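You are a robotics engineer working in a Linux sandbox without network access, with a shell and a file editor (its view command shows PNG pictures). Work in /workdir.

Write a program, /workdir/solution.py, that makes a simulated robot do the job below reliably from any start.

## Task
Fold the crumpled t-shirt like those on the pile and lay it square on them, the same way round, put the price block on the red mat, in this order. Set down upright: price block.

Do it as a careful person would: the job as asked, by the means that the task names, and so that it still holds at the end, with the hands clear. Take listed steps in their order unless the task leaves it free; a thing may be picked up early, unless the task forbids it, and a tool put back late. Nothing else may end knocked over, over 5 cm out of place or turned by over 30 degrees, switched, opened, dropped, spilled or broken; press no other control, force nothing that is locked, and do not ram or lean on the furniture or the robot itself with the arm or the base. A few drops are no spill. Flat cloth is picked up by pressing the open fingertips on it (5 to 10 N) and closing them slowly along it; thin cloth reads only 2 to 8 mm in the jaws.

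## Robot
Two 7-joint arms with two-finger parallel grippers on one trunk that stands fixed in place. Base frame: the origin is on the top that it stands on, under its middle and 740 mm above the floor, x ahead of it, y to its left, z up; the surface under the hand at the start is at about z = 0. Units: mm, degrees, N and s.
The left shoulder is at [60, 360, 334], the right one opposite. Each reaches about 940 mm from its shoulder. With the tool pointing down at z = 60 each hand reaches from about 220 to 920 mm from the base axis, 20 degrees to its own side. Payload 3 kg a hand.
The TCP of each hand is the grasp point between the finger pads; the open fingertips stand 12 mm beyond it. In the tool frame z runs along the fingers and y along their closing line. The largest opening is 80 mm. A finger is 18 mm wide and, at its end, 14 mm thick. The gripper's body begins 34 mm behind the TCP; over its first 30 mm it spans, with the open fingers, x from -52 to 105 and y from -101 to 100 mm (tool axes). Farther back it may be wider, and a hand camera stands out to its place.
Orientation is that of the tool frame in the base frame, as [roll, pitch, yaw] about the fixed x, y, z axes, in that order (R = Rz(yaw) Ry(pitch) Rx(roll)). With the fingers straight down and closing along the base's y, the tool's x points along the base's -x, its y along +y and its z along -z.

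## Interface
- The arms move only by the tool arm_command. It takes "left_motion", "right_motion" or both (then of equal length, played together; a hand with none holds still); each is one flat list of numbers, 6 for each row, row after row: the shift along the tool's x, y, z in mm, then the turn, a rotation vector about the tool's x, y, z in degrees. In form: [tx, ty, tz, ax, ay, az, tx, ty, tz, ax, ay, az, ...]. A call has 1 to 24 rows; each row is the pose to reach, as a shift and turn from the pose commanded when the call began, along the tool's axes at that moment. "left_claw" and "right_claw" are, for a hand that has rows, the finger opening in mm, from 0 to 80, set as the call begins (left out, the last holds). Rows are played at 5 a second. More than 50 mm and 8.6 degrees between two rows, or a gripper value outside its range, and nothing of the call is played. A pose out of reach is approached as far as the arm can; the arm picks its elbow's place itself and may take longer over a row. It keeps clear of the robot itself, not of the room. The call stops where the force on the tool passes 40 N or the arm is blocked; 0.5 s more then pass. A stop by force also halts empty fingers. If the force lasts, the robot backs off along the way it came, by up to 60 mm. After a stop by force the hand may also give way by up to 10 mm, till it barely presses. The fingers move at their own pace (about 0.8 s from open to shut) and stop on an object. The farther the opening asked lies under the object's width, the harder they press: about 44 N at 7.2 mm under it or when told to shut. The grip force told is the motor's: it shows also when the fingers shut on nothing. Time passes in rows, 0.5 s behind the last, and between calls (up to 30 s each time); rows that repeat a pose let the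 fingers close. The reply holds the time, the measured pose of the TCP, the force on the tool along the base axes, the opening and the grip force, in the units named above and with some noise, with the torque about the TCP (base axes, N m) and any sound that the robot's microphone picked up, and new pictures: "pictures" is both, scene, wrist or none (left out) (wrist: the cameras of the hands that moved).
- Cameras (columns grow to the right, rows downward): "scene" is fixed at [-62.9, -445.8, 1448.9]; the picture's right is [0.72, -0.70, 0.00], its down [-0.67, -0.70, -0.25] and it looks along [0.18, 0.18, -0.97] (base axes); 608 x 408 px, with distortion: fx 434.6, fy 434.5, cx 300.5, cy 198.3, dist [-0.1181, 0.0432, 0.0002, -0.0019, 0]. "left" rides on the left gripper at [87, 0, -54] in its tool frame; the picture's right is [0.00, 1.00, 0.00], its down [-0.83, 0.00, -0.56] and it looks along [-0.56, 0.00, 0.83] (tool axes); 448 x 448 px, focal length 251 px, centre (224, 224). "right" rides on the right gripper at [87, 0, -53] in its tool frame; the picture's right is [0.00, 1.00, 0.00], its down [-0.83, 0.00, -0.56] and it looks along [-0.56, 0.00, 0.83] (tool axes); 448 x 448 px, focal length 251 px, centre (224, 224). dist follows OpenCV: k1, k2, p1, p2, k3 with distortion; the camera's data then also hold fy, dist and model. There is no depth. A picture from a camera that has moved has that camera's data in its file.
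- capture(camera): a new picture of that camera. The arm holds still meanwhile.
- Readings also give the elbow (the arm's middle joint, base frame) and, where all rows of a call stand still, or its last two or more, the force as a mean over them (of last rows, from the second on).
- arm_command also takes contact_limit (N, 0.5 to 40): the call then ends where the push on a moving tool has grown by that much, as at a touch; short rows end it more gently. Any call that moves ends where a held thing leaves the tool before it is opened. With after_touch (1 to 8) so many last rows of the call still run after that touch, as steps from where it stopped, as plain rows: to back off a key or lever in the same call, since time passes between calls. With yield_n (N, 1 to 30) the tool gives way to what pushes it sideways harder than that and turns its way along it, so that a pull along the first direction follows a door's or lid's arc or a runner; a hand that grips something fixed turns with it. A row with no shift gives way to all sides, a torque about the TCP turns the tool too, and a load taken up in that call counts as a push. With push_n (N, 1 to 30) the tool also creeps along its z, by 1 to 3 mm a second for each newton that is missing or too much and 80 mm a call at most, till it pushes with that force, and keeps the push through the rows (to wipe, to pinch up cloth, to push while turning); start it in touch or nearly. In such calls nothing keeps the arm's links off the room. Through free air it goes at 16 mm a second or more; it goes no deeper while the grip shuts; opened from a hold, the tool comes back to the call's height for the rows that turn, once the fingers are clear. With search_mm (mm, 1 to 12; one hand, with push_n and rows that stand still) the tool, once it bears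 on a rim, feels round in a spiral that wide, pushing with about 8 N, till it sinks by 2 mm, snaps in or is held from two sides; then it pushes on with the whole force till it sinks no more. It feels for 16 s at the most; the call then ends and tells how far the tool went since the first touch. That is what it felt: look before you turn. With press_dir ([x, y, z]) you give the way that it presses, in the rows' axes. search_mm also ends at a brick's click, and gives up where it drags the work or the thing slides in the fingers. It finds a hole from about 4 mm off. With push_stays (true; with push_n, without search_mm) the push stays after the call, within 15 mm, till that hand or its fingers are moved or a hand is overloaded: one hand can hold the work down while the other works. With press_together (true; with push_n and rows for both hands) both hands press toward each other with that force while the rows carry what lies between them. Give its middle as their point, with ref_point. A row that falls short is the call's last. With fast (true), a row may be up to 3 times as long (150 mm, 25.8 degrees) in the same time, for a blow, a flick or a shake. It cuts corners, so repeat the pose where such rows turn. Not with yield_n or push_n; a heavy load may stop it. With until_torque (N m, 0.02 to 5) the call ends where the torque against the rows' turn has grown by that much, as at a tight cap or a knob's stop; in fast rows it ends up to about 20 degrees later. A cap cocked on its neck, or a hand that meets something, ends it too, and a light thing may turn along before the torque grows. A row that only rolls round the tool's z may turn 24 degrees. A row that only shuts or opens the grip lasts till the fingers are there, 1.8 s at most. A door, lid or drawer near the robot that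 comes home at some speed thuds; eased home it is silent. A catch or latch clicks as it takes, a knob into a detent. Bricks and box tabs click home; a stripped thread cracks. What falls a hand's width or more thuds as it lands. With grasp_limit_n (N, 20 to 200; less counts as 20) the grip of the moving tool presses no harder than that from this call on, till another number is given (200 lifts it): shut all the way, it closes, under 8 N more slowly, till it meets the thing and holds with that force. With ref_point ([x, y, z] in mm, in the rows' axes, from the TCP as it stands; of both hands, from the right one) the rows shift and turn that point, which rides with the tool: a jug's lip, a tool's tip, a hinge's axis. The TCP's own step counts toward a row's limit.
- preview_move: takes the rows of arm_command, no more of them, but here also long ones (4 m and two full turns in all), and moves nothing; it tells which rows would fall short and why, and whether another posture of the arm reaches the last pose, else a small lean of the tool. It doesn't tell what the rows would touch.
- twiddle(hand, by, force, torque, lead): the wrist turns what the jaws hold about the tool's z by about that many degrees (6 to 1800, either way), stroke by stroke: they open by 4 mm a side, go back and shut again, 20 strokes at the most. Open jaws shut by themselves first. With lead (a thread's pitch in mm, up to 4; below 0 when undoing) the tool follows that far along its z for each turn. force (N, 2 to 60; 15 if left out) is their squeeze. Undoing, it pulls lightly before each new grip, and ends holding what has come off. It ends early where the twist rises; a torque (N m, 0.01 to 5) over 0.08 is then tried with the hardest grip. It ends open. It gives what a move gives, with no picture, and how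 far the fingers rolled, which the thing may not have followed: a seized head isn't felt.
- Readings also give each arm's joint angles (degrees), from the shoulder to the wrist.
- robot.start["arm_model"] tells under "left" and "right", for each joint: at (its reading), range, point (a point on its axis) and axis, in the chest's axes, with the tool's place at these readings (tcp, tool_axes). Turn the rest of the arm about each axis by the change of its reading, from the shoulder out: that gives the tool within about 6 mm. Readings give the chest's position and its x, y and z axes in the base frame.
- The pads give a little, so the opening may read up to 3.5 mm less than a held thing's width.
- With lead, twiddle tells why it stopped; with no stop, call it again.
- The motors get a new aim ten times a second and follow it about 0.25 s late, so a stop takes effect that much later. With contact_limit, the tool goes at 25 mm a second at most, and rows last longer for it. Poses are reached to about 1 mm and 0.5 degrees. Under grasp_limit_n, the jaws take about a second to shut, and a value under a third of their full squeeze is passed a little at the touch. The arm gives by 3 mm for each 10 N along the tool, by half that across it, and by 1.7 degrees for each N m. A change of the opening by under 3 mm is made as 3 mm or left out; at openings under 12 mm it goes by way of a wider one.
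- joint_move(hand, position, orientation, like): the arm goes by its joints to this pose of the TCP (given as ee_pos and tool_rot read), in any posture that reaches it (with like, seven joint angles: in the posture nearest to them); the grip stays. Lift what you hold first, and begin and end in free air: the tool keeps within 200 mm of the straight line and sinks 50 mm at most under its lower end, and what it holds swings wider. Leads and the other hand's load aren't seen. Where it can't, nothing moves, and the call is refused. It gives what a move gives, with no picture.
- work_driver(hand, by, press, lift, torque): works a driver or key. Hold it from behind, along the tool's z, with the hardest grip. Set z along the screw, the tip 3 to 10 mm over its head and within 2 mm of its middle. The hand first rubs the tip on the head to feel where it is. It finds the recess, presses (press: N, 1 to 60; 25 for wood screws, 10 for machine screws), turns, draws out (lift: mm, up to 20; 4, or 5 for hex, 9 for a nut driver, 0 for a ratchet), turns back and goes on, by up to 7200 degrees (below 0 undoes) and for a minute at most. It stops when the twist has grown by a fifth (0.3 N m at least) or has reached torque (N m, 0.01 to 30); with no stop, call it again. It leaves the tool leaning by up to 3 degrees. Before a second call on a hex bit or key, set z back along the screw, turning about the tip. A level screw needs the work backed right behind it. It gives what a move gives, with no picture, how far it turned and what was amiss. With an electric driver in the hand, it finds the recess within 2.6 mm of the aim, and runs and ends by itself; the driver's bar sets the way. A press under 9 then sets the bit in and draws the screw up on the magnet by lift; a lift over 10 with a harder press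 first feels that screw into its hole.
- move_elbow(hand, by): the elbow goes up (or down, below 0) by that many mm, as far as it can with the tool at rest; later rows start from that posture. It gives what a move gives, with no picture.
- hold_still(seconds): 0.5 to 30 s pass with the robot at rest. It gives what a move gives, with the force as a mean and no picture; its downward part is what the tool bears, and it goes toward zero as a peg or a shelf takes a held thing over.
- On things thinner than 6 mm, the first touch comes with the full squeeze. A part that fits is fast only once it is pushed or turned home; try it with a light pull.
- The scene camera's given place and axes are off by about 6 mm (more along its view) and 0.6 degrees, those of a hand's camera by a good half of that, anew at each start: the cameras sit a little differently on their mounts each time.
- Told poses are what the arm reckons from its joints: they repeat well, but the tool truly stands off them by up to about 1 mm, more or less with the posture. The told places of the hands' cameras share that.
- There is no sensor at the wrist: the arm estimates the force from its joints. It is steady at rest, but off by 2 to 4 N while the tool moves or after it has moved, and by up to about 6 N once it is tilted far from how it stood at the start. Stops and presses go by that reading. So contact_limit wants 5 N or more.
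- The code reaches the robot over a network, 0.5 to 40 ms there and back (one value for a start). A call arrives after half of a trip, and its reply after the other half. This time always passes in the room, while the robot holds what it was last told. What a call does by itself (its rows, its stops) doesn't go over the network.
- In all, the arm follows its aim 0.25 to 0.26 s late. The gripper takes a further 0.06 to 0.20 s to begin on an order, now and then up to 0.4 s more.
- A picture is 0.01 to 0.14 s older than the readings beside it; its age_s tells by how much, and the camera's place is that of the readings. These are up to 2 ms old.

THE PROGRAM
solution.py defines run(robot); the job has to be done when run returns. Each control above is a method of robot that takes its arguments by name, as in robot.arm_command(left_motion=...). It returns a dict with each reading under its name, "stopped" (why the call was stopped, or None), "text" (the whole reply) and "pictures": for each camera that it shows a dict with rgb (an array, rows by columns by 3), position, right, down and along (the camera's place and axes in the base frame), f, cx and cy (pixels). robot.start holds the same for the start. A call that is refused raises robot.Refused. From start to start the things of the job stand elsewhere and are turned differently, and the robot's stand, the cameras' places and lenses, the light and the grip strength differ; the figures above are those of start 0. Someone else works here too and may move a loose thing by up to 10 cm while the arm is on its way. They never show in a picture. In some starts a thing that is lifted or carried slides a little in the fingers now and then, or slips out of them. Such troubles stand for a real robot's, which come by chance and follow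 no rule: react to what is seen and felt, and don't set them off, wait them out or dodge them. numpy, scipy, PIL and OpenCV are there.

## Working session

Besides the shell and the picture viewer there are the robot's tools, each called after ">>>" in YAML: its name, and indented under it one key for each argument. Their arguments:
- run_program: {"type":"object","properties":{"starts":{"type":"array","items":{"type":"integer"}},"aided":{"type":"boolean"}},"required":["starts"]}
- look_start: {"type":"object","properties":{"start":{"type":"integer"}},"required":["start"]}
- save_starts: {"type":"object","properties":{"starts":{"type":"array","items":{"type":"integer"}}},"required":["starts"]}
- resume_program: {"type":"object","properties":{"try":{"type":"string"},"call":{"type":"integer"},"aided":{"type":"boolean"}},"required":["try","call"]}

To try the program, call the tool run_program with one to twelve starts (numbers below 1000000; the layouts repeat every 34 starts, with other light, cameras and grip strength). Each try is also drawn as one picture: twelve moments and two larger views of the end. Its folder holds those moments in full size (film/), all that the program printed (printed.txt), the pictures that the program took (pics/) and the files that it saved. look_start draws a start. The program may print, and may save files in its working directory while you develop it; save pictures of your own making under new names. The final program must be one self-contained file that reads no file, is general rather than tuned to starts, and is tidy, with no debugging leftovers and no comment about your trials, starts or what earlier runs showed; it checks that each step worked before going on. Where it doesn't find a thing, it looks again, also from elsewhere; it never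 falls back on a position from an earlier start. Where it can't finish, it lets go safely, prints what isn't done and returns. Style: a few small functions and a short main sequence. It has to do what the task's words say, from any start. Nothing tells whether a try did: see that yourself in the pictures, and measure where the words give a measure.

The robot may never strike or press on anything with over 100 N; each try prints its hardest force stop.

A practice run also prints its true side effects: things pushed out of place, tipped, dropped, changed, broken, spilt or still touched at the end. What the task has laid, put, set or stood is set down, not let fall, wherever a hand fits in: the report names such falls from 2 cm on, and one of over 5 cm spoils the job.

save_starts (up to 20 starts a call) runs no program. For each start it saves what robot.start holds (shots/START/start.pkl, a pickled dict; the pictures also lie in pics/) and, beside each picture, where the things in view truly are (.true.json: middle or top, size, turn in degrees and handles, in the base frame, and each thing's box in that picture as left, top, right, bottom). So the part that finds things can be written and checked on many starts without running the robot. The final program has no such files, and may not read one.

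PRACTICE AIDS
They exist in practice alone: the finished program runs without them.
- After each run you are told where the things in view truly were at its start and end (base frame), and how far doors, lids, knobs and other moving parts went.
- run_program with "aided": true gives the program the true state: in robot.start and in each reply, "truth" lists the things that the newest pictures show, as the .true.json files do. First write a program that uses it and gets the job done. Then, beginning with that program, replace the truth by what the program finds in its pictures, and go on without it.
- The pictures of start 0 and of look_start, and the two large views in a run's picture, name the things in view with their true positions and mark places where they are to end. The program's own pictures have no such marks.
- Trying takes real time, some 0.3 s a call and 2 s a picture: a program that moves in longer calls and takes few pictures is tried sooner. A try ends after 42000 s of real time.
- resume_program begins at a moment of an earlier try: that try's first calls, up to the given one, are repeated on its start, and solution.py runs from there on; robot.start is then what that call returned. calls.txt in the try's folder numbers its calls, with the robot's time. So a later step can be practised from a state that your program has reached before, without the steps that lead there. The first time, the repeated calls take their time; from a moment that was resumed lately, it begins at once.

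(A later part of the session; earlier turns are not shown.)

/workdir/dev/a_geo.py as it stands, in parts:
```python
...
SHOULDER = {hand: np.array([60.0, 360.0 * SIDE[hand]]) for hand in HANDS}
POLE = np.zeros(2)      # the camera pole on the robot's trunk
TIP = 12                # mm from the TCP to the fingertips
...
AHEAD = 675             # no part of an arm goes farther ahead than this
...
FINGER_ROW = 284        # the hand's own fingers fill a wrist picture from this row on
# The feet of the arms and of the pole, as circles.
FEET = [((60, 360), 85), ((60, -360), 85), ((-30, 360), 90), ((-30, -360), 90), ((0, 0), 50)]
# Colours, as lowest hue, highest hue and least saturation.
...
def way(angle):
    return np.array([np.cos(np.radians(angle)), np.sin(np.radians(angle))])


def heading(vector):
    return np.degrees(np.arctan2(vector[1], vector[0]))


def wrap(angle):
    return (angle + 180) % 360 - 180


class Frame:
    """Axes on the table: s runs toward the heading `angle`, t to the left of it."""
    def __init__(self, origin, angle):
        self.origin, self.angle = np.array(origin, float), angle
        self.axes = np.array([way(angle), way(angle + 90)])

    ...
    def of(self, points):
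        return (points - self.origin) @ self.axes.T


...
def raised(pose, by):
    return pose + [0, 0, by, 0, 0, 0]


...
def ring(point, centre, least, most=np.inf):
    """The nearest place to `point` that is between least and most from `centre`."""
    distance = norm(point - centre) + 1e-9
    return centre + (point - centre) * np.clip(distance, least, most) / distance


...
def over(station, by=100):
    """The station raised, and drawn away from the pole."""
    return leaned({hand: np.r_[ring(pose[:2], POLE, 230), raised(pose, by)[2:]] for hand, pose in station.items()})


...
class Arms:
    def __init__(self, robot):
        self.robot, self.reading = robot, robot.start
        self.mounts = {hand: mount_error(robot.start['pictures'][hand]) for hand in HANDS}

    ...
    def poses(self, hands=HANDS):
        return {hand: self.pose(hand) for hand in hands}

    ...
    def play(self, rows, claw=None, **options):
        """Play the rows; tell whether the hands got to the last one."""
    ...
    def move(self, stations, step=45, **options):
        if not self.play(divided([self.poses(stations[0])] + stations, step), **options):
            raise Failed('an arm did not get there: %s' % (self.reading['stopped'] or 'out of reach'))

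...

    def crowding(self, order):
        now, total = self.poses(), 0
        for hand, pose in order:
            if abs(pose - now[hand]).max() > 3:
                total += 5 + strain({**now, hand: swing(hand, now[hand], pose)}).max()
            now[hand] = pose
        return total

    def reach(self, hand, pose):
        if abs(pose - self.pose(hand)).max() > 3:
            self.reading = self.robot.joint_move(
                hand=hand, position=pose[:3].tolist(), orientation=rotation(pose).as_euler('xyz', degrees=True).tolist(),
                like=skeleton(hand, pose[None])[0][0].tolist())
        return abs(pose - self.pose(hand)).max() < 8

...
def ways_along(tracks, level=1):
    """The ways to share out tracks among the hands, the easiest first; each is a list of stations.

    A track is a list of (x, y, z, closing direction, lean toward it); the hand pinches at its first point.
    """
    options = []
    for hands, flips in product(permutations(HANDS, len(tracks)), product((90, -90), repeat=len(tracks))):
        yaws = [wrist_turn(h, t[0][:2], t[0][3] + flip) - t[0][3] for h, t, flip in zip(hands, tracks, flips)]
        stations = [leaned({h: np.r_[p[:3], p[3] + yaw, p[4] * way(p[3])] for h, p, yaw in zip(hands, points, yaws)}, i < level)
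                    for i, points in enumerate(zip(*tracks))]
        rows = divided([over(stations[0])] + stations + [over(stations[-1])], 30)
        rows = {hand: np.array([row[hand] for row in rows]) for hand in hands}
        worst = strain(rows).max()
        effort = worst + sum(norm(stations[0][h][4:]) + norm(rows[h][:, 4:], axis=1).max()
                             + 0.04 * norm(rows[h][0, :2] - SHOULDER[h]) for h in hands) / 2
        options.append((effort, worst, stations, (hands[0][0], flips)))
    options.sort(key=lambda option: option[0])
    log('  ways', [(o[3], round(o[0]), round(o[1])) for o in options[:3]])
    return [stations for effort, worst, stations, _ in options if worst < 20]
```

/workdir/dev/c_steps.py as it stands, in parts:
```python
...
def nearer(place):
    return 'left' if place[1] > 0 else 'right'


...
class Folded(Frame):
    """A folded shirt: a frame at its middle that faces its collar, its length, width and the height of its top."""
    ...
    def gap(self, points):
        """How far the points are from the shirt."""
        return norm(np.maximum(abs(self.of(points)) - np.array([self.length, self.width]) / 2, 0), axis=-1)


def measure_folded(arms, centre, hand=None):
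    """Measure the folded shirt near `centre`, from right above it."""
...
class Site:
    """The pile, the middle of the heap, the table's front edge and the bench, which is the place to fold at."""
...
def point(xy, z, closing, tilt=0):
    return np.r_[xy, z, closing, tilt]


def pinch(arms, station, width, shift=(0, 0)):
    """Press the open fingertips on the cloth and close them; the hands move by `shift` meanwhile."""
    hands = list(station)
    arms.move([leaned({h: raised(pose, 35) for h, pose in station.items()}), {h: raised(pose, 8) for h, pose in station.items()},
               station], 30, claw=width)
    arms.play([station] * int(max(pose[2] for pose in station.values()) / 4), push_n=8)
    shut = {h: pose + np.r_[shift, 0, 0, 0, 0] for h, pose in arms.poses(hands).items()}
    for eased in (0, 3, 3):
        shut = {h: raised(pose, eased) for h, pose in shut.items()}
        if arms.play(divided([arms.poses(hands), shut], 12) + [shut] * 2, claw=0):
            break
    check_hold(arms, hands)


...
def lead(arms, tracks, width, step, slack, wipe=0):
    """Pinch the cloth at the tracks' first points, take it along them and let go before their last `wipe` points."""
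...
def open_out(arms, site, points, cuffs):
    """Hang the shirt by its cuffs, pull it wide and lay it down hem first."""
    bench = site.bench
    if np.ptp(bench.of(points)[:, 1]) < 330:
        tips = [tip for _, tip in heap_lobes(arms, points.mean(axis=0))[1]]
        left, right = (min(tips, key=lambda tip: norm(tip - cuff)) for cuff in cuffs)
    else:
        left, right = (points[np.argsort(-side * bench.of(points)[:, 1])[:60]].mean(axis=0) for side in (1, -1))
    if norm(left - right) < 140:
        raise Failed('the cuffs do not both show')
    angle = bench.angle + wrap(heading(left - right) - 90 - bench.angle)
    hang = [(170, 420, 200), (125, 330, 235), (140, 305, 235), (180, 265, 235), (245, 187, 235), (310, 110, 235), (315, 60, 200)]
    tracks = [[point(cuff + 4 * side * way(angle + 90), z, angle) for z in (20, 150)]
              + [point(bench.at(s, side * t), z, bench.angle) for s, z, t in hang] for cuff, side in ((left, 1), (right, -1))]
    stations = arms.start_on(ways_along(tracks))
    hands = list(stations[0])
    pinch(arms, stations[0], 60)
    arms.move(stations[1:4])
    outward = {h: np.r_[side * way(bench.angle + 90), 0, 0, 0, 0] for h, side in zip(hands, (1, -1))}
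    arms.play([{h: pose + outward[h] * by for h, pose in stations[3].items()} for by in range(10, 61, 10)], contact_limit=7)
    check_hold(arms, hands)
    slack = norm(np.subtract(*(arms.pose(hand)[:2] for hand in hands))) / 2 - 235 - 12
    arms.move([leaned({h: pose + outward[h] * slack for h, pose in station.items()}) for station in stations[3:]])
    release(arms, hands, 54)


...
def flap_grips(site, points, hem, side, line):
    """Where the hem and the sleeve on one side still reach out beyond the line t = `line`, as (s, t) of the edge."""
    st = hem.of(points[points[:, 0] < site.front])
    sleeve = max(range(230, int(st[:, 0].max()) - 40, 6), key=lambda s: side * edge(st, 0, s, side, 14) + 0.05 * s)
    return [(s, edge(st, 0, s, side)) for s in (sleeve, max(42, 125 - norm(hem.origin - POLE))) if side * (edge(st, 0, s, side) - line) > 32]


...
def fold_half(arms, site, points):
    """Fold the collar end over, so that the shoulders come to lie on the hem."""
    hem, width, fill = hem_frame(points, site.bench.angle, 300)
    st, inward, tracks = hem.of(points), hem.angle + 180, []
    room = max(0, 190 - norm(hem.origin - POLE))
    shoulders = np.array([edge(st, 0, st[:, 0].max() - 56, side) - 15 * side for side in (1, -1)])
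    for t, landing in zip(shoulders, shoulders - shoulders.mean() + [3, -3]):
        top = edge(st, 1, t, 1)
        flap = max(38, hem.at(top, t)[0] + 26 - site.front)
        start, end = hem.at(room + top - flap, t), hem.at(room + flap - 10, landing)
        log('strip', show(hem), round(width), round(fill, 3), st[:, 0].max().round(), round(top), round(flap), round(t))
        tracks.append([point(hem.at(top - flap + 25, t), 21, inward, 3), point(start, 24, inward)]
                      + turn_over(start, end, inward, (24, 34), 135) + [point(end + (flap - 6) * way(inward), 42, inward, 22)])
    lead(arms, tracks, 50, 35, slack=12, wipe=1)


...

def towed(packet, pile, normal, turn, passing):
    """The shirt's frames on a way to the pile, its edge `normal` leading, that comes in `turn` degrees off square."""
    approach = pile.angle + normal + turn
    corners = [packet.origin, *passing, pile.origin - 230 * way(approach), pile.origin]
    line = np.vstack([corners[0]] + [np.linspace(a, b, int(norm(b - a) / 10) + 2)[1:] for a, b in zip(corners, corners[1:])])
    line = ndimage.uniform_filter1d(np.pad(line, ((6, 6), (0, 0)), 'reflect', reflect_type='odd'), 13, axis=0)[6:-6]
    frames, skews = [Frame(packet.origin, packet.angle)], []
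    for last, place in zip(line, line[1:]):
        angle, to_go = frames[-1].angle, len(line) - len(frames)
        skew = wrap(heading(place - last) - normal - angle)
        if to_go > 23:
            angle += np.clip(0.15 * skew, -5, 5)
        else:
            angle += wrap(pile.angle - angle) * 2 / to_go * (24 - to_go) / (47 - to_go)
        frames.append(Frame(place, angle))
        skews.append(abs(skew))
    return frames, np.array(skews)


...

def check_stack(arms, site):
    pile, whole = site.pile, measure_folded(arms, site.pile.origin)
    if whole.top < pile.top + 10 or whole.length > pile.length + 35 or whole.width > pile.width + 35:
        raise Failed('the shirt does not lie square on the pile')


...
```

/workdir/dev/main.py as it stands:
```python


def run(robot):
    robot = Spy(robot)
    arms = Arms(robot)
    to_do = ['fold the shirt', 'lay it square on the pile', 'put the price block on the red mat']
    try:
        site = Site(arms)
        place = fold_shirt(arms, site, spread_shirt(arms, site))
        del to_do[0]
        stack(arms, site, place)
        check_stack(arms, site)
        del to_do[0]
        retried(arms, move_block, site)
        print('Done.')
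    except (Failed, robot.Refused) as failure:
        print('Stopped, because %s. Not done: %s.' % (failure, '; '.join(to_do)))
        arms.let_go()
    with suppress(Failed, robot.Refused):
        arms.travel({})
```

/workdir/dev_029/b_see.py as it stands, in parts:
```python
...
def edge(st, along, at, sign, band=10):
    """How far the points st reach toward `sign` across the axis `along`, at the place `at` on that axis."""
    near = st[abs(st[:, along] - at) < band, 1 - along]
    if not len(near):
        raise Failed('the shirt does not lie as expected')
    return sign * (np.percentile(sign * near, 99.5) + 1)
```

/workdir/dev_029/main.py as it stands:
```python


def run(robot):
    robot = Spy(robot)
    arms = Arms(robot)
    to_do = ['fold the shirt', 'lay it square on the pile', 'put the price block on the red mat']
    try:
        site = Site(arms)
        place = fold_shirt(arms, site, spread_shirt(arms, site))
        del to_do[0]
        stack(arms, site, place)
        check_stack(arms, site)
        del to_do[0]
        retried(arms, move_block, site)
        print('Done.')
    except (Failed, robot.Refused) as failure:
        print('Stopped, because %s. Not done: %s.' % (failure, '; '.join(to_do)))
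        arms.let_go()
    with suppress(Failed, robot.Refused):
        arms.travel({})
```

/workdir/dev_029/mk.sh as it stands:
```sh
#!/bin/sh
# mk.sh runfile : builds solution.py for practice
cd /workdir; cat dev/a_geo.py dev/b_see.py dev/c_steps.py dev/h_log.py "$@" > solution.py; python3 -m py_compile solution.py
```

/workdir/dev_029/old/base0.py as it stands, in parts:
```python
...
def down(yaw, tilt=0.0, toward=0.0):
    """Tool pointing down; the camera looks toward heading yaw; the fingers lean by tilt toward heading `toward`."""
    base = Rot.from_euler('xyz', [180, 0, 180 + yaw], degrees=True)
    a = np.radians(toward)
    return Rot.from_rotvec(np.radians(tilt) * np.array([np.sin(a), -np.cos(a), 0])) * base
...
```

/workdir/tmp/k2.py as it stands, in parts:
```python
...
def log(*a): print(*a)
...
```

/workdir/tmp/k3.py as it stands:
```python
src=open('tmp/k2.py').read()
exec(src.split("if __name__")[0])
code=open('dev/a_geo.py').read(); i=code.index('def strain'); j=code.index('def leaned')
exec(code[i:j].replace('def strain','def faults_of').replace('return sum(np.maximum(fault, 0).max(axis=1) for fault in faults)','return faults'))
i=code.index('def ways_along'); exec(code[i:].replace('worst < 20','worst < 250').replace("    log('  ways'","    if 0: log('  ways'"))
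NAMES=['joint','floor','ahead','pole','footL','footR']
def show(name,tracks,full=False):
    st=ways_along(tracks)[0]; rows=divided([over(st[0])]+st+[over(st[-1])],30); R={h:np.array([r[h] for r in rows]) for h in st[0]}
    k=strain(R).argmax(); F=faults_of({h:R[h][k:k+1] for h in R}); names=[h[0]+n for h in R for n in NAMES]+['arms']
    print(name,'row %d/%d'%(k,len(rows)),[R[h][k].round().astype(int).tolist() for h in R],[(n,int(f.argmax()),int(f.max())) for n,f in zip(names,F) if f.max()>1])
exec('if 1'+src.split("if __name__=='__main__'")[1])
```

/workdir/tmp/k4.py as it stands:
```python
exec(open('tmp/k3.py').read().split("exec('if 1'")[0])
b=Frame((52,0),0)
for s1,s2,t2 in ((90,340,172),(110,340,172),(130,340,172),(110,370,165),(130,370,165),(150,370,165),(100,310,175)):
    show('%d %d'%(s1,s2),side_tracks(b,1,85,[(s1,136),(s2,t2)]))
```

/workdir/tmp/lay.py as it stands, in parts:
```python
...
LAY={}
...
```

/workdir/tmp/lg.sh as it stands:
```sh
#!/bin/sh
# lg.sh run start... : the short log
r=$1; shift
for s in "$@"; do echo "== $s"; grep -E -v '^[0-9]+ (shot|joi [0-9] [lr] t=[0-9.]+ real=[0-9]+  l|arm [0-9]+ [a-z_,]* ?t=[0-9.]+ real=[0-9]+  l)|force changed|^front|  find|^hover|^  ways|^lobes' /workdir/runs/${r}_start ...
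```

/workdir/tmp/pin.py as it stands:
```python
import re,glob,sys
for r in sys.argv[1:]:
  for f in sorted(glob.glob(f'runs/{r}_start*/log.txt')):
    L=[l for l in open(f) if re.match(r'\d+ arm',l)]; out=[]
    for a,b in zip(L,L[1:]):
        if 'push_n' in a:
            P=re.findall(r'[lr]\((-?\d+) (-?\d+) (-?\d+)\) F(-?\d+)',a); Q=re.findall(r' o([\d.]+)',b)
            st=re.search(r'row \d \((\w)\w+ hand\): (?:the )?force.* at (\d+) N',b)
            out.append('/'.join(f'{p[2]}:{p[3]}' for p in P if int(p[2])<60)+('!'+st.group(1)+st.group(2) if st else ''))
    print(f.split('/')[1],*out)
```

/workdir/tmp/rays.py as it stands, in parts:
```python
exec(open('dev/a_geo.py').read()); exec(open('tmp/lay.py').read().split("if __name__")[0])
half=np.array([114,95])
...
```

View /workdir/tmp/v.jpg

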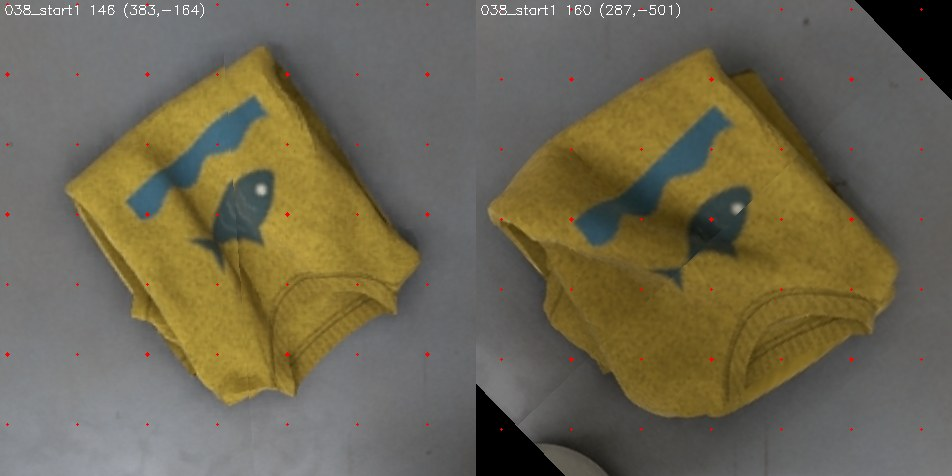

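```bash
cd /workdir; rm -rf dev_031; cp -r dev dev_031; cat tmp/k2.py | cut -c1-220; python3 tmp/k4.py 2>&1 | cut -c1-220
```

```text
import time
def log(*a): print(*a)
for f in ('a_geo','b_see','c_steps'): exec(open(f'dev/{f}.py').read())
np.set_printoptions(suppress=True,linewidth=200)
def show(name,tracks,full=False):
    t=time.time(); print(name,end=''); w=ways_along(tracks)
    if w: print('     %.1fs'%(time.time()-t),[[p[3:].round().astype(int).tolist() for p in s.values()] for s in (w[0] if full else [w[0][0],w[0][len(w[0])//2],w[0][-1]])])
    return w
def side_tracks(hem,side,line,grips):
    inward,tracks=hem.angle-90*side,[]
    for s,grip in grips:
        start,end=hem.at(s,grip),hem.at(s,2*line-grip+12*side)
        tracks.append([point(hem.at(s,grip+18*side),21,inward)]+turn_over(start,end,inward,(18,28),0.75*abs(grip-line)))
    return tracks
if __name__=='__main__':
 for nm,bench in (('A',Frame((592,0),180)),('B',Frame((52,0),0))):
    hang=[(170,420,200),(125,330,235),(140,305,235),(180,265,235),(245,187,235),(310,110,235),(315,60,200)]
    show(nm+' open',[[point(bench.at(240,side*108),z,bench.angle) for z in (20,150)]+[point(bench.at(s,side*t),z,bench.angle) for s,z,t in hang] for side in (1,-1)])
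    lay=[(470,430),(435,402),(330,330),(210,210),(150,150),(90,90),(45,48),(25,26)]
    show(nm+' lay',[[point(bench.at(s,t-25),z,bench.angle) for s,z in ((160,20),(180,120),(180,250),(180,460))]+[point(bench.at(s,t),z,bench.angle) for s,z in lay] for t in (142,-142)])
    for side,line,g in ((1,85,[(42,136),(335,172)]),(1,85,[(73,136),(296,180)]),(-1,-49,[(73,-101),(296,-155)])):
        h=bench if side>0 else Frame(bench.at(0,-37),bench.angle)
        tr=side_tracks(h,side,line,g); show(nm+' side%d'%side,tr)
        if nm=='B' and g[1][0]==296: show('   hem only',tr[:1]); show('   sleeve only',tr[1:])
    room=max(0,190-norm(bench.origin)); inward=bench.angle+180; top=428; flap=38; tr=[]
    for t in (70,-70):
        start,end=bench.at(room+top-flap,t),bench.at(room+flap-10,t)
        tr.append([point(bench.at(top-flap+25,t),21,inward,3),point(start,24,inward)]+turn_over(start,end,inward,(24,34),135)+[point(end+(flap-6)*way(inward),42,inward,22)])
    show(nm+' half',tr)
90 340 row 10/22 [[142, 84, 60, 0, -8, -1], [392, 78, 86, -180, -11, 1]] [('rpole', 7, 9), ('arms', 5, 4)]
110 340 row 17/20 [[192, 54, 78, 180, -1, -8], [392, 10, 78, 0, -28, 5]] [('arms', 2, 4)]
130 340 row 10/21 [[182, 84, 60, 180, 3, -1], [392, 78, 86, -180, -11, 0]] [('rpole', 7, 10), ('arms', 5, 5)]
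110 370 row 10/20 [[162, 80, 60, 0, -5, 0], [422, 73, 80, -180, -7, 2]] [('rpole', 7, 3)]
130 370 row 10/21 [[182, 84, 60, 180, 2, 0], [422, 79, 81, -180, -4, 3]] [('rpole', 7, 6), ('arms', 5, 5)]
150 370 row 0/20 [[202, 154, 96, 0, 2, 0], [422, 183, 96, -180, -12, 0]] []
100 310 row 17/21 [[179, 54, 68, 180, -6, -8], [362, 7, 68, 0, -35, 9]] [('arms', 2, 3)]
```

```bash
cd /workdir; python3 - <<'E'
import re
s=open('dev/a_geo.py').read()
s=s.replace('''# The feet of the arms and of the pole, as circles.
FEET = [((60, 360), 85), ((60, -360), 85), ((-30, 360), 90), ((-30, -360), 90), ((0, 0), 50)]''','''# The feet of the pole and of the arms, as circles.
FEET = [((0, 0), 50)] + [((x, y * side), radius) for x, y, radius in ((60, 360, 73), (60, 435, 18), (-20, 360, 84)) for side in (1, -1)]''')
s=s.replace('''    def crowding(self, order):''','''    def draw_in(self):
        """Bring a hand that is far out in toward its shoulder, so that it sweeps no wide arc."""
        for hand, pose in self.poses().items():
            if norm(pose[:2] - SHOULDER[hand]) > 480:
                with suppress(self.robot.Refused):
                    self.reach(hand, np.r_[ring(pose[:2], SHOULDER[hand], 0, 430), max(pose[2], 400), pose[3], 0, 0])

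    def crowding(self, order):''')
s=s.replace('''    A track is a list of (x, y, z, closing direction, lean toward it); the hand pinches at its first point.
''','''    A track is a list of (x, y, z, closing direction, lean toward it). At its first `level` points both fingertips touch down.
''')
open('dev/a_geo.py','w').write(s)

s=open('dev/c_steps.py').read()
s=s.replace('''    shut = {h: pose + np.r_[shift, 0, 0, 0, 0] for h, pose in arms.poses(hands).items()}
    for eased''','''    low = arms.poses(hands)
    start = {h: raised(pose, max(0, TIP + 2.5 + 0.12 * norm(pose[4:]) - pose[2])) for h, pose in low.items()}
    if any(start[h][2] > low[h][2] for h in hands):
        arms.play([start])
    shut = {h: pose + np.r_[shift, 0, 0, 0, 0] for h, pose in start.items()}
    for eased''')
s=s.replace('''    sleeve = max(range(230, int(st[:, 0].max()) - 40, 6), key=lambda s: side * edge(st, 0, s, side, 14) + 0.05 * s)
    return [(s, edge(st, 0, s, side)) for s in (sleeve, max(42, 125 - norm(hem.origin - POLE))) if side * (edge(st, 0, s, side) - line) > 32]''','''    low = int(max(42, 155 - norm(hem.origin - POLE)))
    sleeve = max(range(low + 220, int(st[:, 0].max()) - 40, 6), key=lambda s: side * edge(st, 0, s, side, 14) + 0.05 * s)
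    return [(s, edge(st, 0, s, side)) for s in (low, sleeve) if side * (edge(st, 0, s, side) - line) > 32]''')
s=s.replace("hem.at(room + flap - 10, landing)","hem.at(room + flap + 6, landing)")
i=s.index("def towed("); j=s.index("def check_stack")
s=s[:i]+'''def sliding(packet, stage):
    """The shirt's frames on its way to `stage`; it keeps well ahead of the arm's foot."""
    bend = np.array([max(packet.origin[0], stage.origin[0], 300), (packet.origin[1] + stage.origin[1]) / 2])
    return [Frame((1 - k) ** 2 * packet.origin + 2 * k * (1 - k) * bend + k ** 2 * stage.origin,
                  packet.angle + k * wrap(stage.angle - packet.angle)) for k in np.linspace(0, 1, 8)]


def staging(packet, site):
    """Where to lay the folded shirt, turned like the pile, so that one straight pull takes it onto the pile."""
    pile, size, options = site.pile, np.array([packet.length, packet.width]), []
    rim = np.array([p for p in product(np.linspace(-0.5, 0.5, 9), repeat=2) if max(map(abs, p)) == 0.5]) * size
    for pull in np.arange(-177.5, 180, 5):
        back = -way(pull) * ((size + 65) / abs(way(pull))).min()
        stage = Frame(pile.at(*back), pile.angle)
        frames = sliding(packet, stage) + [Frame(pile.at(*k * back), pile.angle) for k in np.linspace(0.9, 0.1, 12)]
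        rims = np.array([frame.origin + rim @ frame.axes for frame in frames])
        free = min((norm(rims - centre, axis=2) - radius).min() for centre, radius in FEET + [(place, 40) for place in site.blocks])
        too_far = max(stage.origin[0] - site.front + 50, rims[7, :, 0].max() - AHEAD + 15)
        faults = max(0, 12 - free) + max(0, too_far) + 50 * (pile.gap(rims[:8]).min() < 15)
        options.append((3 * faults + np.interp(abs(pull), (0, 60, 90, 140, 180), (120, 30, 15, 0, 15)), stage, (pull, round(free), round(too_far))))
    best = min(options, key=lambda option: option[0])
    log('stage', show(best[1]), best[2])
    return best[1]


def slide(arms, packet, stage):
    """Press the open fingertips on the leading part of the folded shirt and slide it along the table."""
    frames = sliding(packet, stage)
    ahead = np.clip(packet.of(stage.origin) / 4, -45, 45)
    ways = [ways_along([[point(f.at(*ahead * share), packet.top - 1, f.angle + closing) for f in frames]], len(frames))
            for closing, share in ((0, (0.5, 1.2)), (90, (1, 0.5)))]
    stations = arms.start_on(ways[0] + ways[1])
    hand, = stations[0]
    arms.move([{hand: raised(stations[0][hand], 20)}, stations[0]], 30, claw=80)
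    arms.play(stations[:1] * 8, push_n=10)
    sunk = arms.pose(hand)[2] - stations[0][hand][2]
    arms.move([{hand: raised(station[hand], sunk)} for station in stations[1:]], 25, push_n=10)
    arms.move([over(arms.poses([hand]), 80)], 30)


def draw_up(arms, packet, pile):
    """Pinch the folded shirt's rim where it faces the pile, lift that, and pull the shirt straight onto the pile."""
    pull, far = heading(pile.origin - packet.origin) - packet.angle, norm(pile.origin - packet.origin)
    out, half = way(pull), np.array([packet.length, packet.width]) / 2 - [8 * (way(pull)[0] > 0), 0]
    grip, rim = (((half - inside) / abs(out)).min() for inside in (32, 0))
    width = min(rim - grip + 18, 80)

    def at(gone, z, beyond=0, tilt=0):
        frame = Frame(packet.origin + (pile.origin - packet.origin) * gone / far, packet.angle + wrap(pile.angle - packet.angle) * gone / far)
        return point(frame.at(*(grip + beyond) * out), z, frame.angle + pull + 180, tilt)

    log('draw', round(wrap(pull)), round(far), round(grip), round(width))
    top = pile.top
    track = [at(0, 22, width / 2, 8), at(0, 40), at(25, top + 70), at(far - 100, top + 80), at(far - 30, top + 62),
             at(far - 8, top + 52), at(far - 8, top + 35, 14), at(far - 8, top + 37, 34)]
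    lead(arms, [track], width, 30, slack=18, wipe=1)


def stack(arms, site, place):
    """Line the folded shirt up beside the pile and draw it up onto it."""
    site.pile = measure_folded(arms, site.pile.origin)
    packet = measure_folded(arms, place, nearer(site.pile.origin))
    stage = staging(packet, site)
    for _ in range(3):
        slide(arms, packet, stage)
        packet = measure_folded(arms, stage.origin, nearer(site.pile.origin))
        if abs(wrap(packet.angle - stage.angle)) < 6 and norm(packet.origin - stage.origin) < 30:
            break
    draw_up(arms, packet, site.pile)


'''+s[j:]
open('dev/c_steps.py','w').write(s)
s=open('dev/main.py').read()
s=s.replace("        site = Site(arms)","        arms.draw_in()\n        site = Site(arms)")
open('dev/main.py','w').write(s)
E
cat > tmp/k6.py <<'E'
exec(open('tmp/k2.py').read().split("def show")[0]); exec(open('tmp/lay.py').read().split("if __name__")[0])
show=lambda f:'%s %.0f'%(f.origin.round(),f.angle)
class Stop(Exception): pass
class FA:
    def start_on(s,ways): raise Stop(len(ways))
class S: pass
import sys
for n,L in sorted(LAY.items(),key=lambda x:x[1]['kind']):
    if 'pile' not in L or L['kind'] not in sys.argv[1]: continue
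    site=S(); P=site.pile=Folded.__new__(Folded); Frame.__init__(P,L['pile'][:2],L['pile'][2]); P.length,P.width,P.top=225,186,33
    site.blocks=[np.array(L['block'][:2])]; site.front=L['front']
    k=Frame(*{'A':((505,0),0),'B':((265,10),180),'C':((300,-220),180)}[L['kind']]); k.length,k.width,k.top=219,188,24
    out=[]; log=lambda *a: out.append(' '.join(map(str,a if a[0]!='  ways' else [a[1][0][0][0],*a[1][0][1:]])))
    st=staging(k,site); st.length,st.width=219,188
    for f,a in ((slide,(k,st)),(draw_up,(st,P))):
        try: f(FA(),*a)
        except Stop: pass
    print(n,' | '.join(out).replace('np.float64',''))
E
python3 tmp/k6.py ABC
```

```text
0 stage [ 517. -234.] 3 ((-132.5), 75, -29) | r 11 0 | r 11 0 | draw -132 343 84 61 | r 23 2
1 stage [ 376. -138.] 34 ((-137.5), 38, -140) | r 11 0 | r 11 0 | draw -138 374 92 65 | r 35 13
3 stage [ 519. -314.] -18 ((-117.5), 120, -8) | r 11 0 | r 11 0 | draw -118 285 70 54 | r 20 1
4 stage [ 411. -276.] 22 ((-137.5), 65, -112) | r 11 0 | r 11 0 | draw -138 374 92 65 | r 31 12
6 stage [ 501. -217.] 5 ((-137.5), 25, -42) | r 11 0 | r 11 0 | draw -138 374 92 65 | r 31 6
8 stage [ 452. -226.] 20 ((-137.5), 69, -73) | r 11 0 | r 11 0 | draw -138 374 92 65 | r 29 12
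13 stage [ 449. -195.] 29 ((-137.5), 101, -70) | r 11 0 | r 11 0 | draw -138 374 92 65 | r 22 7
14 stage [ 522. -332.] -16 ((-112.5), 123, -6) | r 11 0 | r 11 0 | draw -112 274 67 53 | r 16 0
15 stage [ 486. -203.] 13 ((-137.5), 47, -46) | r 11 0 | r 11 0 | draw -138 374 92 65 | r 27 5
16 stage [ 520. -317.] -2 ((-137.5), 52, -28) | r 11 0 | r 11 0 | draw -138 374 92 65 | r 26 5
18 stage [ 498. -475.] -32 ((-127.5), 75, -20) | r 11 0 | r 11 0 | draw -128 319 78 58 | r 23 1
19 stage [ 507. -350.] -19 ((-107.5), 55, -19) | r 11 0 | r 11 0 | draw -108 265 65 52 | r 16 0
22 stage [ 501. -332.] -33 ((-112.5), 78, -16) | r 11 0 | r 11 0 | draw -112 274 67 53 | r 28 2
29 stage [ 450. -202.] 21 ((-137.5), 63, -74) | r 11 0 | r 11 0 | draw -138 374 92 65 | r 29 10
30 stage [ 514. -270.] 8 ((-137.5), 77, -24) | r 11 0 | r 11 0 | draw -137 374 92 65 | r 23 4
2 stage [364. 623.] 167 ((22.5), 13, -57) | l 24 9 | l 11 1 | draw 22 307 75 53 | l 36 7
5 stage [288. 381.] -157 ((-82.5), 13, -131) | r 24 3 | l 24 2 | draw -82 255 63 50 | l 43 6
7 stage [379. 368.] 162 ((-22.5), 12, -42) | l 7 0 | l 8 0 | draw -22 307 75 53 | l 41 8
17 stage [340. 317.] 148 ((-27.5), 12, -80) | r 12 0 | r 9 0 | draw -28 320 78 54 | l 45 11
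20 stage [319. 486.] 172 ((-7.5), -5, -4) | l 44 21 | l 18 2 | draw -7 286 70 50 | l 47 8
21 stage [316. 355.] -174 ((-67.5), 12, -154) | r 17 0 | r 15 0 | draw -68 274 67 53 | l 40 6
24 stage [415. 293.] 178 ((-42.5), -16, -4) | l 7 0 | l 8 0 | draw -42 374 92 64 | l 52 18
27 stage [305. 417.] -169 ((-62.5), 14, -64) | l 58 30 | l 20 2 | draw -62 285 70 54 | l 41 9
28 stage [382. 342.] 156 ((-22.5), 19, -38) | l 7 0 | l 8 0 | draw -22 307 75 53 | l 43 11
31 stage [371. 539.] -167 ((-22.5), 9, -49) | l 22 3 | l 9 0 | draw -22 307 75 53 | l 37 8
32 stage [291. 373.] -158 ((-87.5), 27, -128) | r 19 0 | l 24 2 | draw -88 253 62 50 | l 40 5
33 stage [305. 316.] -159 ((-87.5), 21, -164) | r 9 0 | r 9 0 | draw -88 253 62 50 | l 41 4
9 stage [ 140. -148.] 158 ((-87.5), 19, -327) | r 32 2 | l 20 0 | draw -87 253 62 50 | r 16 0
12 stage [163. -90.] 173 ((-107.5), 13, -308) | l 22 4 | l 20 0 | draw -107 265 65 52 | r 16 0
```

```bash
cd /workdir; python3 - <<'E'
s=open('dev/c_steps.py').read()
s=s.replace('''    tracks = [[point(cuff + 4 * side * way(angle + 90), z, angle) for z in (20, 150)]
              + [point(bench.at(s, side * t), z, bench.angle)''','''    room = max(0, 95 - norm(bench.origin - POLE))
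    tracks = [[point(cuff + 4 * side * way(angle + 90), z, angle) for z in (20, 150)]
              + [point(bench.at(room + s, side * t), z, bench.angle)''')
open('dev/c_steps.py','w').write(s)
E
sh dev/mk.sh dev/main.py
```

```text
(no output)
```

>>> run_program:
  starts: [24,32,7,2,5,1,4,6]
  aided: true

```text
start 24: the program ran to its end; ended at 280 s after 140 calls; force stops 2, the hardest at 54 N; side effects: none; picture: runs/039_start24/film.png
truly, at the start (base frame, mm): yellow t-shirt middle [170.0, 127.0, 28.0], its own corners (two of the hem, then the upper outer ends) [[235.0, 119.0, 2.0], [195.0, 201.0, 2.0], [160.0, 223.0, 1.0], [226.0, 52.0, 1.0]], the middle of its top edge [69.0, 133.0, 2.0], 21% lying open; price block middle [386.0, 724.0, 17.0], turned 60.0 degrees; red mat top [375.0, 575.0, 3.0], turned 90.0 degrees; folded yellow t-shirt middle [148.0, 555.0, 31.0], turned 88.0 degrees; folded yellow t-shirt middle [138.0, 554.0, 10.0], turned 86.0 degrees
truly, at the end (base frame, mm): yellow t-shirt middle [265.0, 15.0, 16.0], its own corners (two of the hem, then the upper outer ends) [[186.0, 12.0, 21.0], [228.0, 130.0, 2.0], [244.0, 85.0, 13.0], [270.0, -44.0, 10.0]], the middle of its top edge [257.0, 25.0, 31.0], 22% lying open; price block middle [386.0, 724.0, 17.0], turned 60.0 degrees; red mat top [375.0, 575.0, 3.0], turned 90.0 degrees
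Stopped, because row 1 steps farther than a row can; nothing moved. Not done: fold the shirt; lay it square on the pile; put the price block on the red mat.

start 32: the program ran to its end; ended at 139 s after 89 calls; force stops 0; side effects: none; picture: runs/039_start32/film.png
truly, at the start (base frame, mm): yellow t-shirt middle [263.0, 155.0, 28.0], its own corners (two of the hem, then the upper outer ends) [[328.0, 156.0, 2.0], [276.0, 231.0, 2.0], [239.0, 249.0, 1.0], [328.0, 89.0, 1.0]], the middle of its top edge [161.0, 146.0, 2.0], 20% lying open; price block middle [401.0, 729.0, 17.0], turned 59.0 degrees; red mat top [375.0, 575.0, 3.0], turned 90.0 degrees; folded yellow t-shirt middle [186.0, 603.0, 31.0], turned 112.0 degrees
truly, at the end (base frame, mm): yellow t-shirt middle [392.0, -16.0, 12.0], its own corners (two of the hem, then the upper outer ends) [[259.0, -190.0, 2.0], [241.0, 125.0, 2.0], [398.0, 218.0, 8.0], [394.0, -232.0, 3.0]], the middle of its top edge [394.0, 7.0, 6.0], 53% lying open
Stopped, because the step "lay flat" does not come out right. Not done: fold the shirt; lay it square on the pile; put the price block on the red mat.

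start 7: the program ran to its end; ended at 326 s after 188 calls; force stops 1, the hardest at 52 N; side effects: none; picture: runs/039_start7/film.png
truly, at the start (base frame, mm): yellow t-shirt middle [161.0, 88.0, 28.0], its own corners (two of the hem, then the upper outer ends) [[226.0, 78.0, 2.0], [187.0, 161.0, 2.0], [154.0, 184.0, 1.0], [215.0, 12.0, 1.0]], the middle of its top edge [60.0, 97.0, 2.0], 20% lying open; price block middle [374.0, 684.0, 17.0], turned -89.0 degrees; red mat top [375.0, 575.0, 3.0], turned 90.0 degrees; folded yellow t-shirt middle [145.0, 568.0, 31.0], turned 72.0 degrees; folded yellow t-shirt middle [136.0, 566.0, 10.0], turned 70.0 degrees
truly, at the end (base frame, mm): yellow t-shirt middle [278.0, 2.0, 9.0], its own corners (two of the hem, then the upper outer ends) [[69.0, -19.0, 16.0], [105.0, 96.0, 18.0], [371.0, 32.0, 15.0], [332.0, -29.0, 29.0]], the middle of its top edge [474.0, -6.0, 1.0], 48% lying open
Stopped, because the step "fold half" does not come out right. Not done: fold the shirt; lay it square on the pile; put the price block on the red mat.

start 2: the program ran to its end; ended at 250 s after 136 calls; force stops 2, the hardest at 53 N; side effects: none; picture: runs/039_start2/film.png
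truly, at the start (base frame, mm): yellow t-shirt middle [143.0, 95.0, 28.0], its own corners (two of the hem, then the upper outer ends) [[208.0, 103.0, 2.0], [148.0, 172.0, 2.0], [109.0, 186.0, 1.0], [215.0, 36.0, 1.0]], the middle of its top edge [43.0, 75.0, 2.0], 21% lying open; price block middle [382.0, 768.0, 17.0], turned 27.0 degrees; red mat top [375.0, 575.0, 3.0], turned 90.0 degrees; folded yellow t-shirt middle [61.0, 572.0, 31.0], turned 77.0 degrees; folded yellow t-shirt middle [51.0, 573.0, 10.0], turned 74.0 degrees
truly, at the end (base frame, mm): yellow t-shirt middle [350.0, 263.0, 13.0], its own corners (two of the hem, then the upper outer ends) [[246.0, 269.0, 14.0], [295.0, 374.0, 23.0], [330.0, 209.0, 17.0], [386.0, 231.0, 6.0]], the middle of its top edge [250.0, 281.0, 10.0], 27% lying open; price block middle [382.0, 768.0, 17.0], turned 27.0 degrees; red mat top [375.0, 575.0, 3.0], turned 90.0 degrees
Stopped, because an arm did not get there: stopped in row 17 (left hand): the force on the tool passed its limit at 53 N (the readings are from after the stop); the commanded pose is now the measured one. Not done: lay it square on the pile; put the price block on the red mat.

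start 5: the program ran to its end; ended at 95 s after 60 calls; force stops 0; side effects: none; picture: runs/039_start5/film.png
truly, at the start (base frame, mm): yellow t-shirt middle [196.0, 23.0, 28.0], its own corners (two of the hem, then the upper outer ends) [[261.0, 25.0, 2.0], [208.0, 99.0, 2.0], [171.0, 116.0, 1.0], [262.0, -42.0, 1.0]], the middle of its top edge [94.0, 13.0, 2.0], 20% lying open; price block middle [390.0, 743.0, 17.0], turned -70.0 degrees; red mat top [375.0, 575.0, 3.0], turned 90.0 degrees; folded yellow t-shirt middle [158.0, 601.0, 31.0], turned 113.0 degrees; folded yellow t-shirt middle [150.0, 594.0, 10.0], turned 110.0 degrees
truly, at the end (base frame, mm): yellow t-shirt middle [383.0, 2.0, 11.0], its own corners (two of the hem, then the upper outer ends) [[234.0, -155.0, 2.0], [236.0, 151.0, 2.0], [394.0, 230.0, 1.0], [393.0, -226.0, 8.0]], the middle of its top edge [371.0, 14.0, 6.0], 56% lying open
Stopped, because the step "lay flat" does not come out right. Not done: fold the shirt; lay it square on the pile; put the price block on the red mat.

start 1: the program ran to its end; ended at 272 s after 156 calls; force stops 0; side effects: none; picture: runs/039_start1/film.png
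truly, at the start (base frame, mm): yellow t-shirt middle [180.0, -62.0, 28.0], its own corners (two of the hem, then the upper outer ends) [[119.0, -39.0, 2.0], [141.0, -129.0, 2.0], [169.0, -158.0, 1.0], [143.0, 23.0, 1.0]], the middle of its top edge [278.0, -90.0, 2.0], 20% lying open; price block middle [25.0, -738.0, 17.0], turned -172.0 degrees; red mat top [25.0, -575.0, 3.0], turned -90.0 degrees
truly, at the end (base frame, mm): yellow t-shirt middle [271.0, -499.0, 54.0], its own corners (two of the hem, then the upper outer ends) [[326.0, -402.0, 52.0], [349.0, -466.0, 53.0], [347.0, -551.0, 60.0], [202.0, -443.0, 48.0]], the middle of its top edge [356.0, -430.0, 48.0], 27% lying open; price block middle [23.0, -573.0, 20.0], turned -90.0 degrees; red mat top [25.0, -575.0, 3.0], turned -90.0 degrees
Done.

start 4: the program ran to its end; ended at 303 s after 170 calls; force stops 1, the hardest at 50 N; side effects: none; picture: runs/039_start4/film.png
truly, at the start (base frame, mm): yellow t-shirt middle [188.0, -71.0, 28.0], its own corners (two of the hem, then the upper outer ends) [[123.0, -59.0, 2.0], [161.0, -143.0, 2.0], [194.0, -167.0, 1.0], [136.0, 7.0, 1.0]], the middle of its top edge [289.0, -81.0, 2.0], 20% lying open; price block middle [10.0, -755.0, 17.0], turned 105.0 degrees; red mat top [25.0, -575.0, 3.0], turned -90.0 degrees; folded yellow t-shirt middle [250.0, -614.0, 31.0], turned -68.0 degrees; folded yellow t-shirt middle [258.0, -606.0, 10.0], turned -71.0 degrees
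truly, at the end (base frame, mm): yellow t-shirt middle [241.0, -614.0, 55.0], its own corners (two of the hem, then the upper outer ends) [[325.0, -539.0, 58.0], [336.0, -608.0, 50.0], [265.0, -607.0, 55.0], [177.0, -598.0, 51.0]], the middle of its top edge [331.0, -558.0, 53.0], 27% lying open; price block middle [22.0, -576.0, 20.0], turned 60.0 degrees; red mat top [25.0, -575.0, 3.0], turned -90.0 degrees
Done.

start 6: the program ran to its end; ended at 112 s after 76 calls; force stops 0; side effects: none; picture: runs/039_start6/film.png
truly, at the start (base frame, mm): yellow t-shirt middle [210.0, -62.0, 28.0], its own corners (two of the hem, then the upper outer ends) [[150.0, -35.0, 2.0], [165.0, -126.0, 2.0], [191.0, -157.0, 1.0], [179.0, 26.0, 1.0]], the middle of its top edge [305.0, -98.0, 2.0], 21% lying open; price block middle [93.0, -698.0, 17.0], turned -29.0 degrees; red mat top [25.0, -575.0, 3.0], turned -90.0 degrees; folded yellow t-shirt middle [248.0, -493.0, 31.0], turned -85.0 degrees; folded yellow t-shirt middle [253.0, -481.0, 10.0], turned -88.0 degrees
truly, at the end (base frame, mm): yellow t-shirt middle [488.0, 233.0, 24.0], its own corners (two of the hem, then the upper outer ends) [[527.0, 326.0, 2.0], [449.0, 200.0, 1.0], [497.0, 100.0, 1.0], [563.0, 264.0, 28.0]], the middle of its top edge [543.0, 283.0, 14.0], 23% lying open; price block middle [93.0, -698.0, 17.0], turned -29.0 degrees; red mat top [25.0, -575.0, 3.0], turned -90.0 degrees
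Stopped, because the step "open out" does not come out right. Not done: fold the shirt; lay it square on the pile; put the price block on the red mat.
```

```bash
cd /workdir; W=170 sh tmp/lg.sh 039 24 32 7 2 5 1 4 6 | uniq -c | sed 's/^ *1 //' | awk '{k=$0; sub(/^[0-9]+ /,"",k); gsub(/[0-9.-]+/,"",k); if (c[k]++<5 || k !~ /preview|FAILED|NOT DONE|flat|strip|REFUSED/) print}' | cut -c1-170; python3 tmp/pin.py 039
```

```text
== 24
folded [150. 555.] 178.1 225x183 top 36
site 469.0 [168. 127.] [58. 0.] 0.0 [[385.0, 725.0]] 
37 arm 1 t=73.3 STOP row 1 (left hand): force passed its limit at 54 N (the readings are fr l(311 106 13) F0 o59.9 j19,1,159,0 r(278 -106 16) F2 o60.1 j17,0,163,-5
hem [240. -17.] 2.5 317 0.968
50 preview left hand would fall short: row 11 (row 11: the arm would meet the other arm; short by 15.0 mm and 3.0 degrees; another posture of the arm reaches the last pos
FAILED lay_flat the arms cannot reach there
flat [236. -61.] 11.0 395 0.796 258.0
NOT DONE lay_flat
59 preview left hand would fall short: row 11 (row 11: the arm would meet the other arm; short by 14.0 mm and 3.0 degrees; another posture of the arm reaches the last pos
FAILED lay_flat the arms cannot reach there
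flat [236. -62.] 11.0 395 0.796 258.0
NOT DONE lay_flat
 ['left hand out of reach, approached as far as the arm can: row 16 (row 16: the arm would meet the other arm; short by 9.0 mm and 2.0 degrees)']
FAILED lay_flat an arm did not get there: out of reach
77 arm 1 t=142.4 STOP row 1 (right hand): force passed its limit at 53 N (the readings are f l(114 141 22) F-1 o79.9 j11,17,166,-16 r(104 -139 28) F3 o25.6 j16,47,167,12
flat [83. 6.] -2.5 317 0.983 416.0
 grip 72 133 84
 grip 292 172 84
 grip 81 -113 -37
 grip 319 -160 -37
strip [74. 41.] -9.5 182 0.862 427.0 413 51 83
strip [74. 41.] -9.5 182 0.862 427.0 425 43 -40
113 joint_move REFUSED right [468. -65. 121.] [ 35. 14. 0. 135. 0. 33. -46.] it found no way there; nothing moved
114 joint_move REFUSED right [468. -65. 121.] [ 35. 14. 0. 135. 0. 33. -46.] it found no way there; nothing moved
117 joint_move REFUSED left [468. 59. 121.] [ 32. 14. -0. 137. -0. 28. -67.] it found no way there; nothing moved
120 joint_move REFUSED right [468. -65. 121.] [ 35. 14. 0. 135. 0. 33. -46.] it found no way there; nothing moved
123 joint_move REFUSED left [468. 59. 121.] [ 32. 14. -0. 137. -0. 28. -67.] it found no way there; nothing moved
126 joint_move REFUSED right [468. -65. 121.] [ 35. 14. 0. 135. 0. 33. -46.] it found no way there; nothing moved
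 ['left hand out of reach, approached as far as the arm can: row 15 (row 15: joint 7 at its end (1 is at the shoulder); short by 1.0 mm and 5.0 degrees)']
136 arm_command REFUSED None 0 0 row 1 steps farther than a row can; nothing moved
 ['left hand out of reach, approached as far as the arm can: row 1 (row 1: joint 7 at its end (1 is at the shoulder); short by 24.0 mm and 4.0 degrees)']
== 32
folded [187. 604.] -158.2 224x185 top 34
site 469.0 [263. 153.] [58. 0.] 0.0 [[401.0, 726.0]] 
27 joint_move REFUSED right [ 330. -640. 480.] [ -40. -37. -0. 135. -0. 72. -130.] it found no way there; nothing moved
28 joint_move REFUSED right [ 330. -640. 480.] [ -40. -37. -0. 135. -0. 72. -130.] it found no way there; nothing moved
29 joint_move REFUSED right [ 330. -640. 480.] [ -40. -37. -0. 135. -0. 72. -130.] it found no way there; nothing moved
hem [244. -32.] 4.5 319 0.977
53 preview left hand would fall short: row 11 (row 11: the arm would meet the other arm; short by 11.0 mm and 1.0 degrees; another posture of the arm reaches the last pos
FAILED lay_flat the arms cannot reach there
flat [238. -77.] 13.0 388 0.794 264.0
NOT DONE lay_flat
62 preview left hand would fall short: row 11 (row 11: the arm would meet the other arm; short by 20.0 mm and 5.0 degrees; another posture of the arm reaches the last pos
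FAILED lay_flat the arms cannot reach there
flat [238. -78.] 13.0 388 0.794 265.0
NOT DONE lay_flat
71 preview left hand would fall short: row 11 (row 11: the arm would meet the other arm; short by 23.0 mm and 3.0 degrees; another posture of the arm reaches the last pos
FAILED lay_flat the arms cannot reach there
NOT DONE lay_flat
== 7
folded [145. 566.] 162.6 226x185 top 34
site 471.0 [162. 84.] [58. 0.] 0.0 [[373.0, 686.0]] 
35 arm 1 t=56.9 STOP row 1 (left hand): force passed its limit at 52 N (the readings are fr l(302 113 14) F0 o60.0 j18,2,161,1 r(283 -110 15) F2 o60.0 j18,1,163,0
hem [233. -3.] 1.5 323 0.982
 grip 98 136 85
 grip 318 174 85
 grip 91 -104 -48
 grip 317 -154 -48
NOT DONE fold_side
 grip 311 -130 -48
strip [55. 2.] -0.5 184 0.952 438.0 429 40 61
strip [55. 2.] -0.5 184 0.952 438.0 422 38 -55
103 joint_move REFUSED right [464. -56. 121.] [ 36. 15. 0. 135. 0. 33. -53.] it found no way there; nothing moved
107 joint_move REFUSED left [470. 60. 121.] [ 31. 14. -0. 139. -0. 24. -59.] it found no way there; nothing moved
113 joint_move REFUSED left [470. 60. 121.] [ 31. 14. -0. 139. -0. 24. -59.] it found no way there; nothing moved
FAILED fold_half the arms cannot reach there
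NOT DONE fold_half
strip [55. 3.] -0.5 184 0.951 438.0 429 40 61
128 joint_move REFUSED left [470. 60. 121.] [ 31. 14. -0. 139. -0. 24. -59.] it found no way there; nothing moved
FAILED fold_half the arms cannot reach there
NOT DONE fold_half
FAILED fold_half the arms cannot reach there
NOT DONE fold_half
FAILED fold_half the arms cannot reach there
NOT DONE fold_half
== 2
folded [ 60. 571.] 167.6 225x185 top 34
site 471.0 [146. 97.] [58. 0.] 0.0 [[383.0, 775.0]] 
hem [253. -43.] 4.5 323 0.965
52 arm 4 t=86.0 STOP row 4 (left hand): force passed its limit at 48 N (the readings are fr l(273 103 15) F8 o2.5 j18,0,163,2 r(296 -184 16) F11 o2.9 j15,4,160,-52
 grip 100 139 85
 grip 338 229 85
 grip 98 -105 -47
 grip 318 -147 -47
NOT DONE fold_side
 grip 324 -124 -47
folded [ 59. 571.] 167.5 225x184 top 36
folded [277. 4.] 171.6 220x196 top 26
stage [364. 624.] 167.5 (np.float64(22.5), 16, -57)
133 arm 24 push_n t=244.6 STOP row 17 (left hand): force passed its limit at 53 N (the readings are f l(346 331 22) F8 o79.9 j28,43,166,-44 r(330 -640 480) F0 o79.9 j-37,
== 5
folded [158. 599.] -157.6 226x186 top 34
site 469.0 [201. 26.] [58. 0.] 0.0 [[391.0, 747.0]] 
hem [228. 1.] -0.5 320 0.982
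== 1
folded [ 287. -501.] 33.7 227x187 top 32
site 677.0 [181. -59.] [595. 0.] 180.0 [[27.0, -738.0]] 
hem [445. 30.] 185.0 320 0.979
 grip 42 139 87
 grip 292 170 87
 grip 42 -99 -54
 grip 286 -154 -54
folded [ 287. -501.] 33.7 226x187 top 33
folded [498. -0.] 3.7 220x184 top 26
stage [ 375. -143.] 33.7 (np.float64(-137.5), 39, -142)
folded [ 377. -140.] 31.0 226x186 top 18
draw -135 372 86 63
folded [ 279. -493.] 37.2 223x192 top 63
block ways [(20, (2, 30, 180, 0)), (21, (0, 30, 180, 0)), (23, (2, 30, 165, 0))]
on mat [2. 2.]
== 4
folded [ 246. -614.] 21.5 225x186 top 36
site 677.0 [189. -68.] [595. 0.] 180.0 [[7.0, -758.0]] 
hem [445. 16.] 181.5 322 0.979
53 arm 1 t=92.8 STOP row 1 (right hand): force passed its limit at 50 N (the readings are f l(434 158 15) F1 o39.4 j23,0,148,2 r(438 -128 16) F0 o39.8 j24,1,145,-2
 grip 42 141 86
 grip 328 191 86
 grip 42 -100 -48
 grip 328 -144 -48
95 preview left hand would fall short: row 1 (row 1: the arm would meet the other arm; short by 14.0 mm and 1.0 degrees; another posture of the arm reaches the last pose)
FAILED fold_half the arms cannot reach there
NOT DONE fold_half
folded [ 246. -614.] 21.8 224x185 top 36
folded [491. -0.] 0.0 212x182 top 27
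stage [ 404. -284.] 21.8 (np.float64(-137.5), 66, -123)
folded [ 406. -281.] 22.2 215x185 top 24
draw -138 369 90 66
folded [ 246. -609.] 22.4 216x194 top 66
block ways [(33, (2, 38, 150, 0)), (34, (2, 30, 135, -14)), (37, (2, 38, 135, 0))]
on mat [-1. 3.]
== 6
folded [ 242. -488.] 4.4 223x188 top 36
site 681.0 [211. -63.] [595. 0.] 180.0 [[96.0, -703.0]] 
38 arm 6 contact_limit t=60.5 STOP row 3 (right hand): the held thing left the tool; the commanded pose i l(470 264 330) F0 o2.8 j-22,-12,141,-5 r(470 -264 330) F-1 o0.0 
FAILED open_out the cloth is not in the jaws
hem [541. 301.] 219.5 249 0.853
NOT DONE open_out
FAILED open_out the cuffs do not both show
hem [542. 300.] 220.0 247 0.853
NOT DONE open_out
FAILED open_out the cuffs do not both show
hem [542. 301.] 220.0 248 0.851
NOT DONE open_out
FAILED open_out the cuffs do not both show
hem [542. 301.] 220.0 248 0.85
NOT DONE open_out
039_start1 15:8/14:6 15:6/15:6 17:7/15:4 16:7/16:6 15:5/16:3 23:10 23:8 19:7
039_start2 13:5/14:16 14:16/16:34 15:6/14:10 15:4 14:7 16:5/14:7 21:10 22:8
039_start24 13:0/16:5!l54 15:4/16:6 18:10/15:6 14:3/17:6 16:10/17:6
039_start32 13:2/15:6
039_start4 15:9/14:5 14:8/14:14!r50 15:8/14:8 14:9/16:6 15:7/15:6 20:10 20:11 20:6
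039_start5 13:12/15:6
039_start6 15:7/13:6
039_start7 14:2/16:0!l52 16:6/17:3 18:9/15:8 14:10 15:8
```

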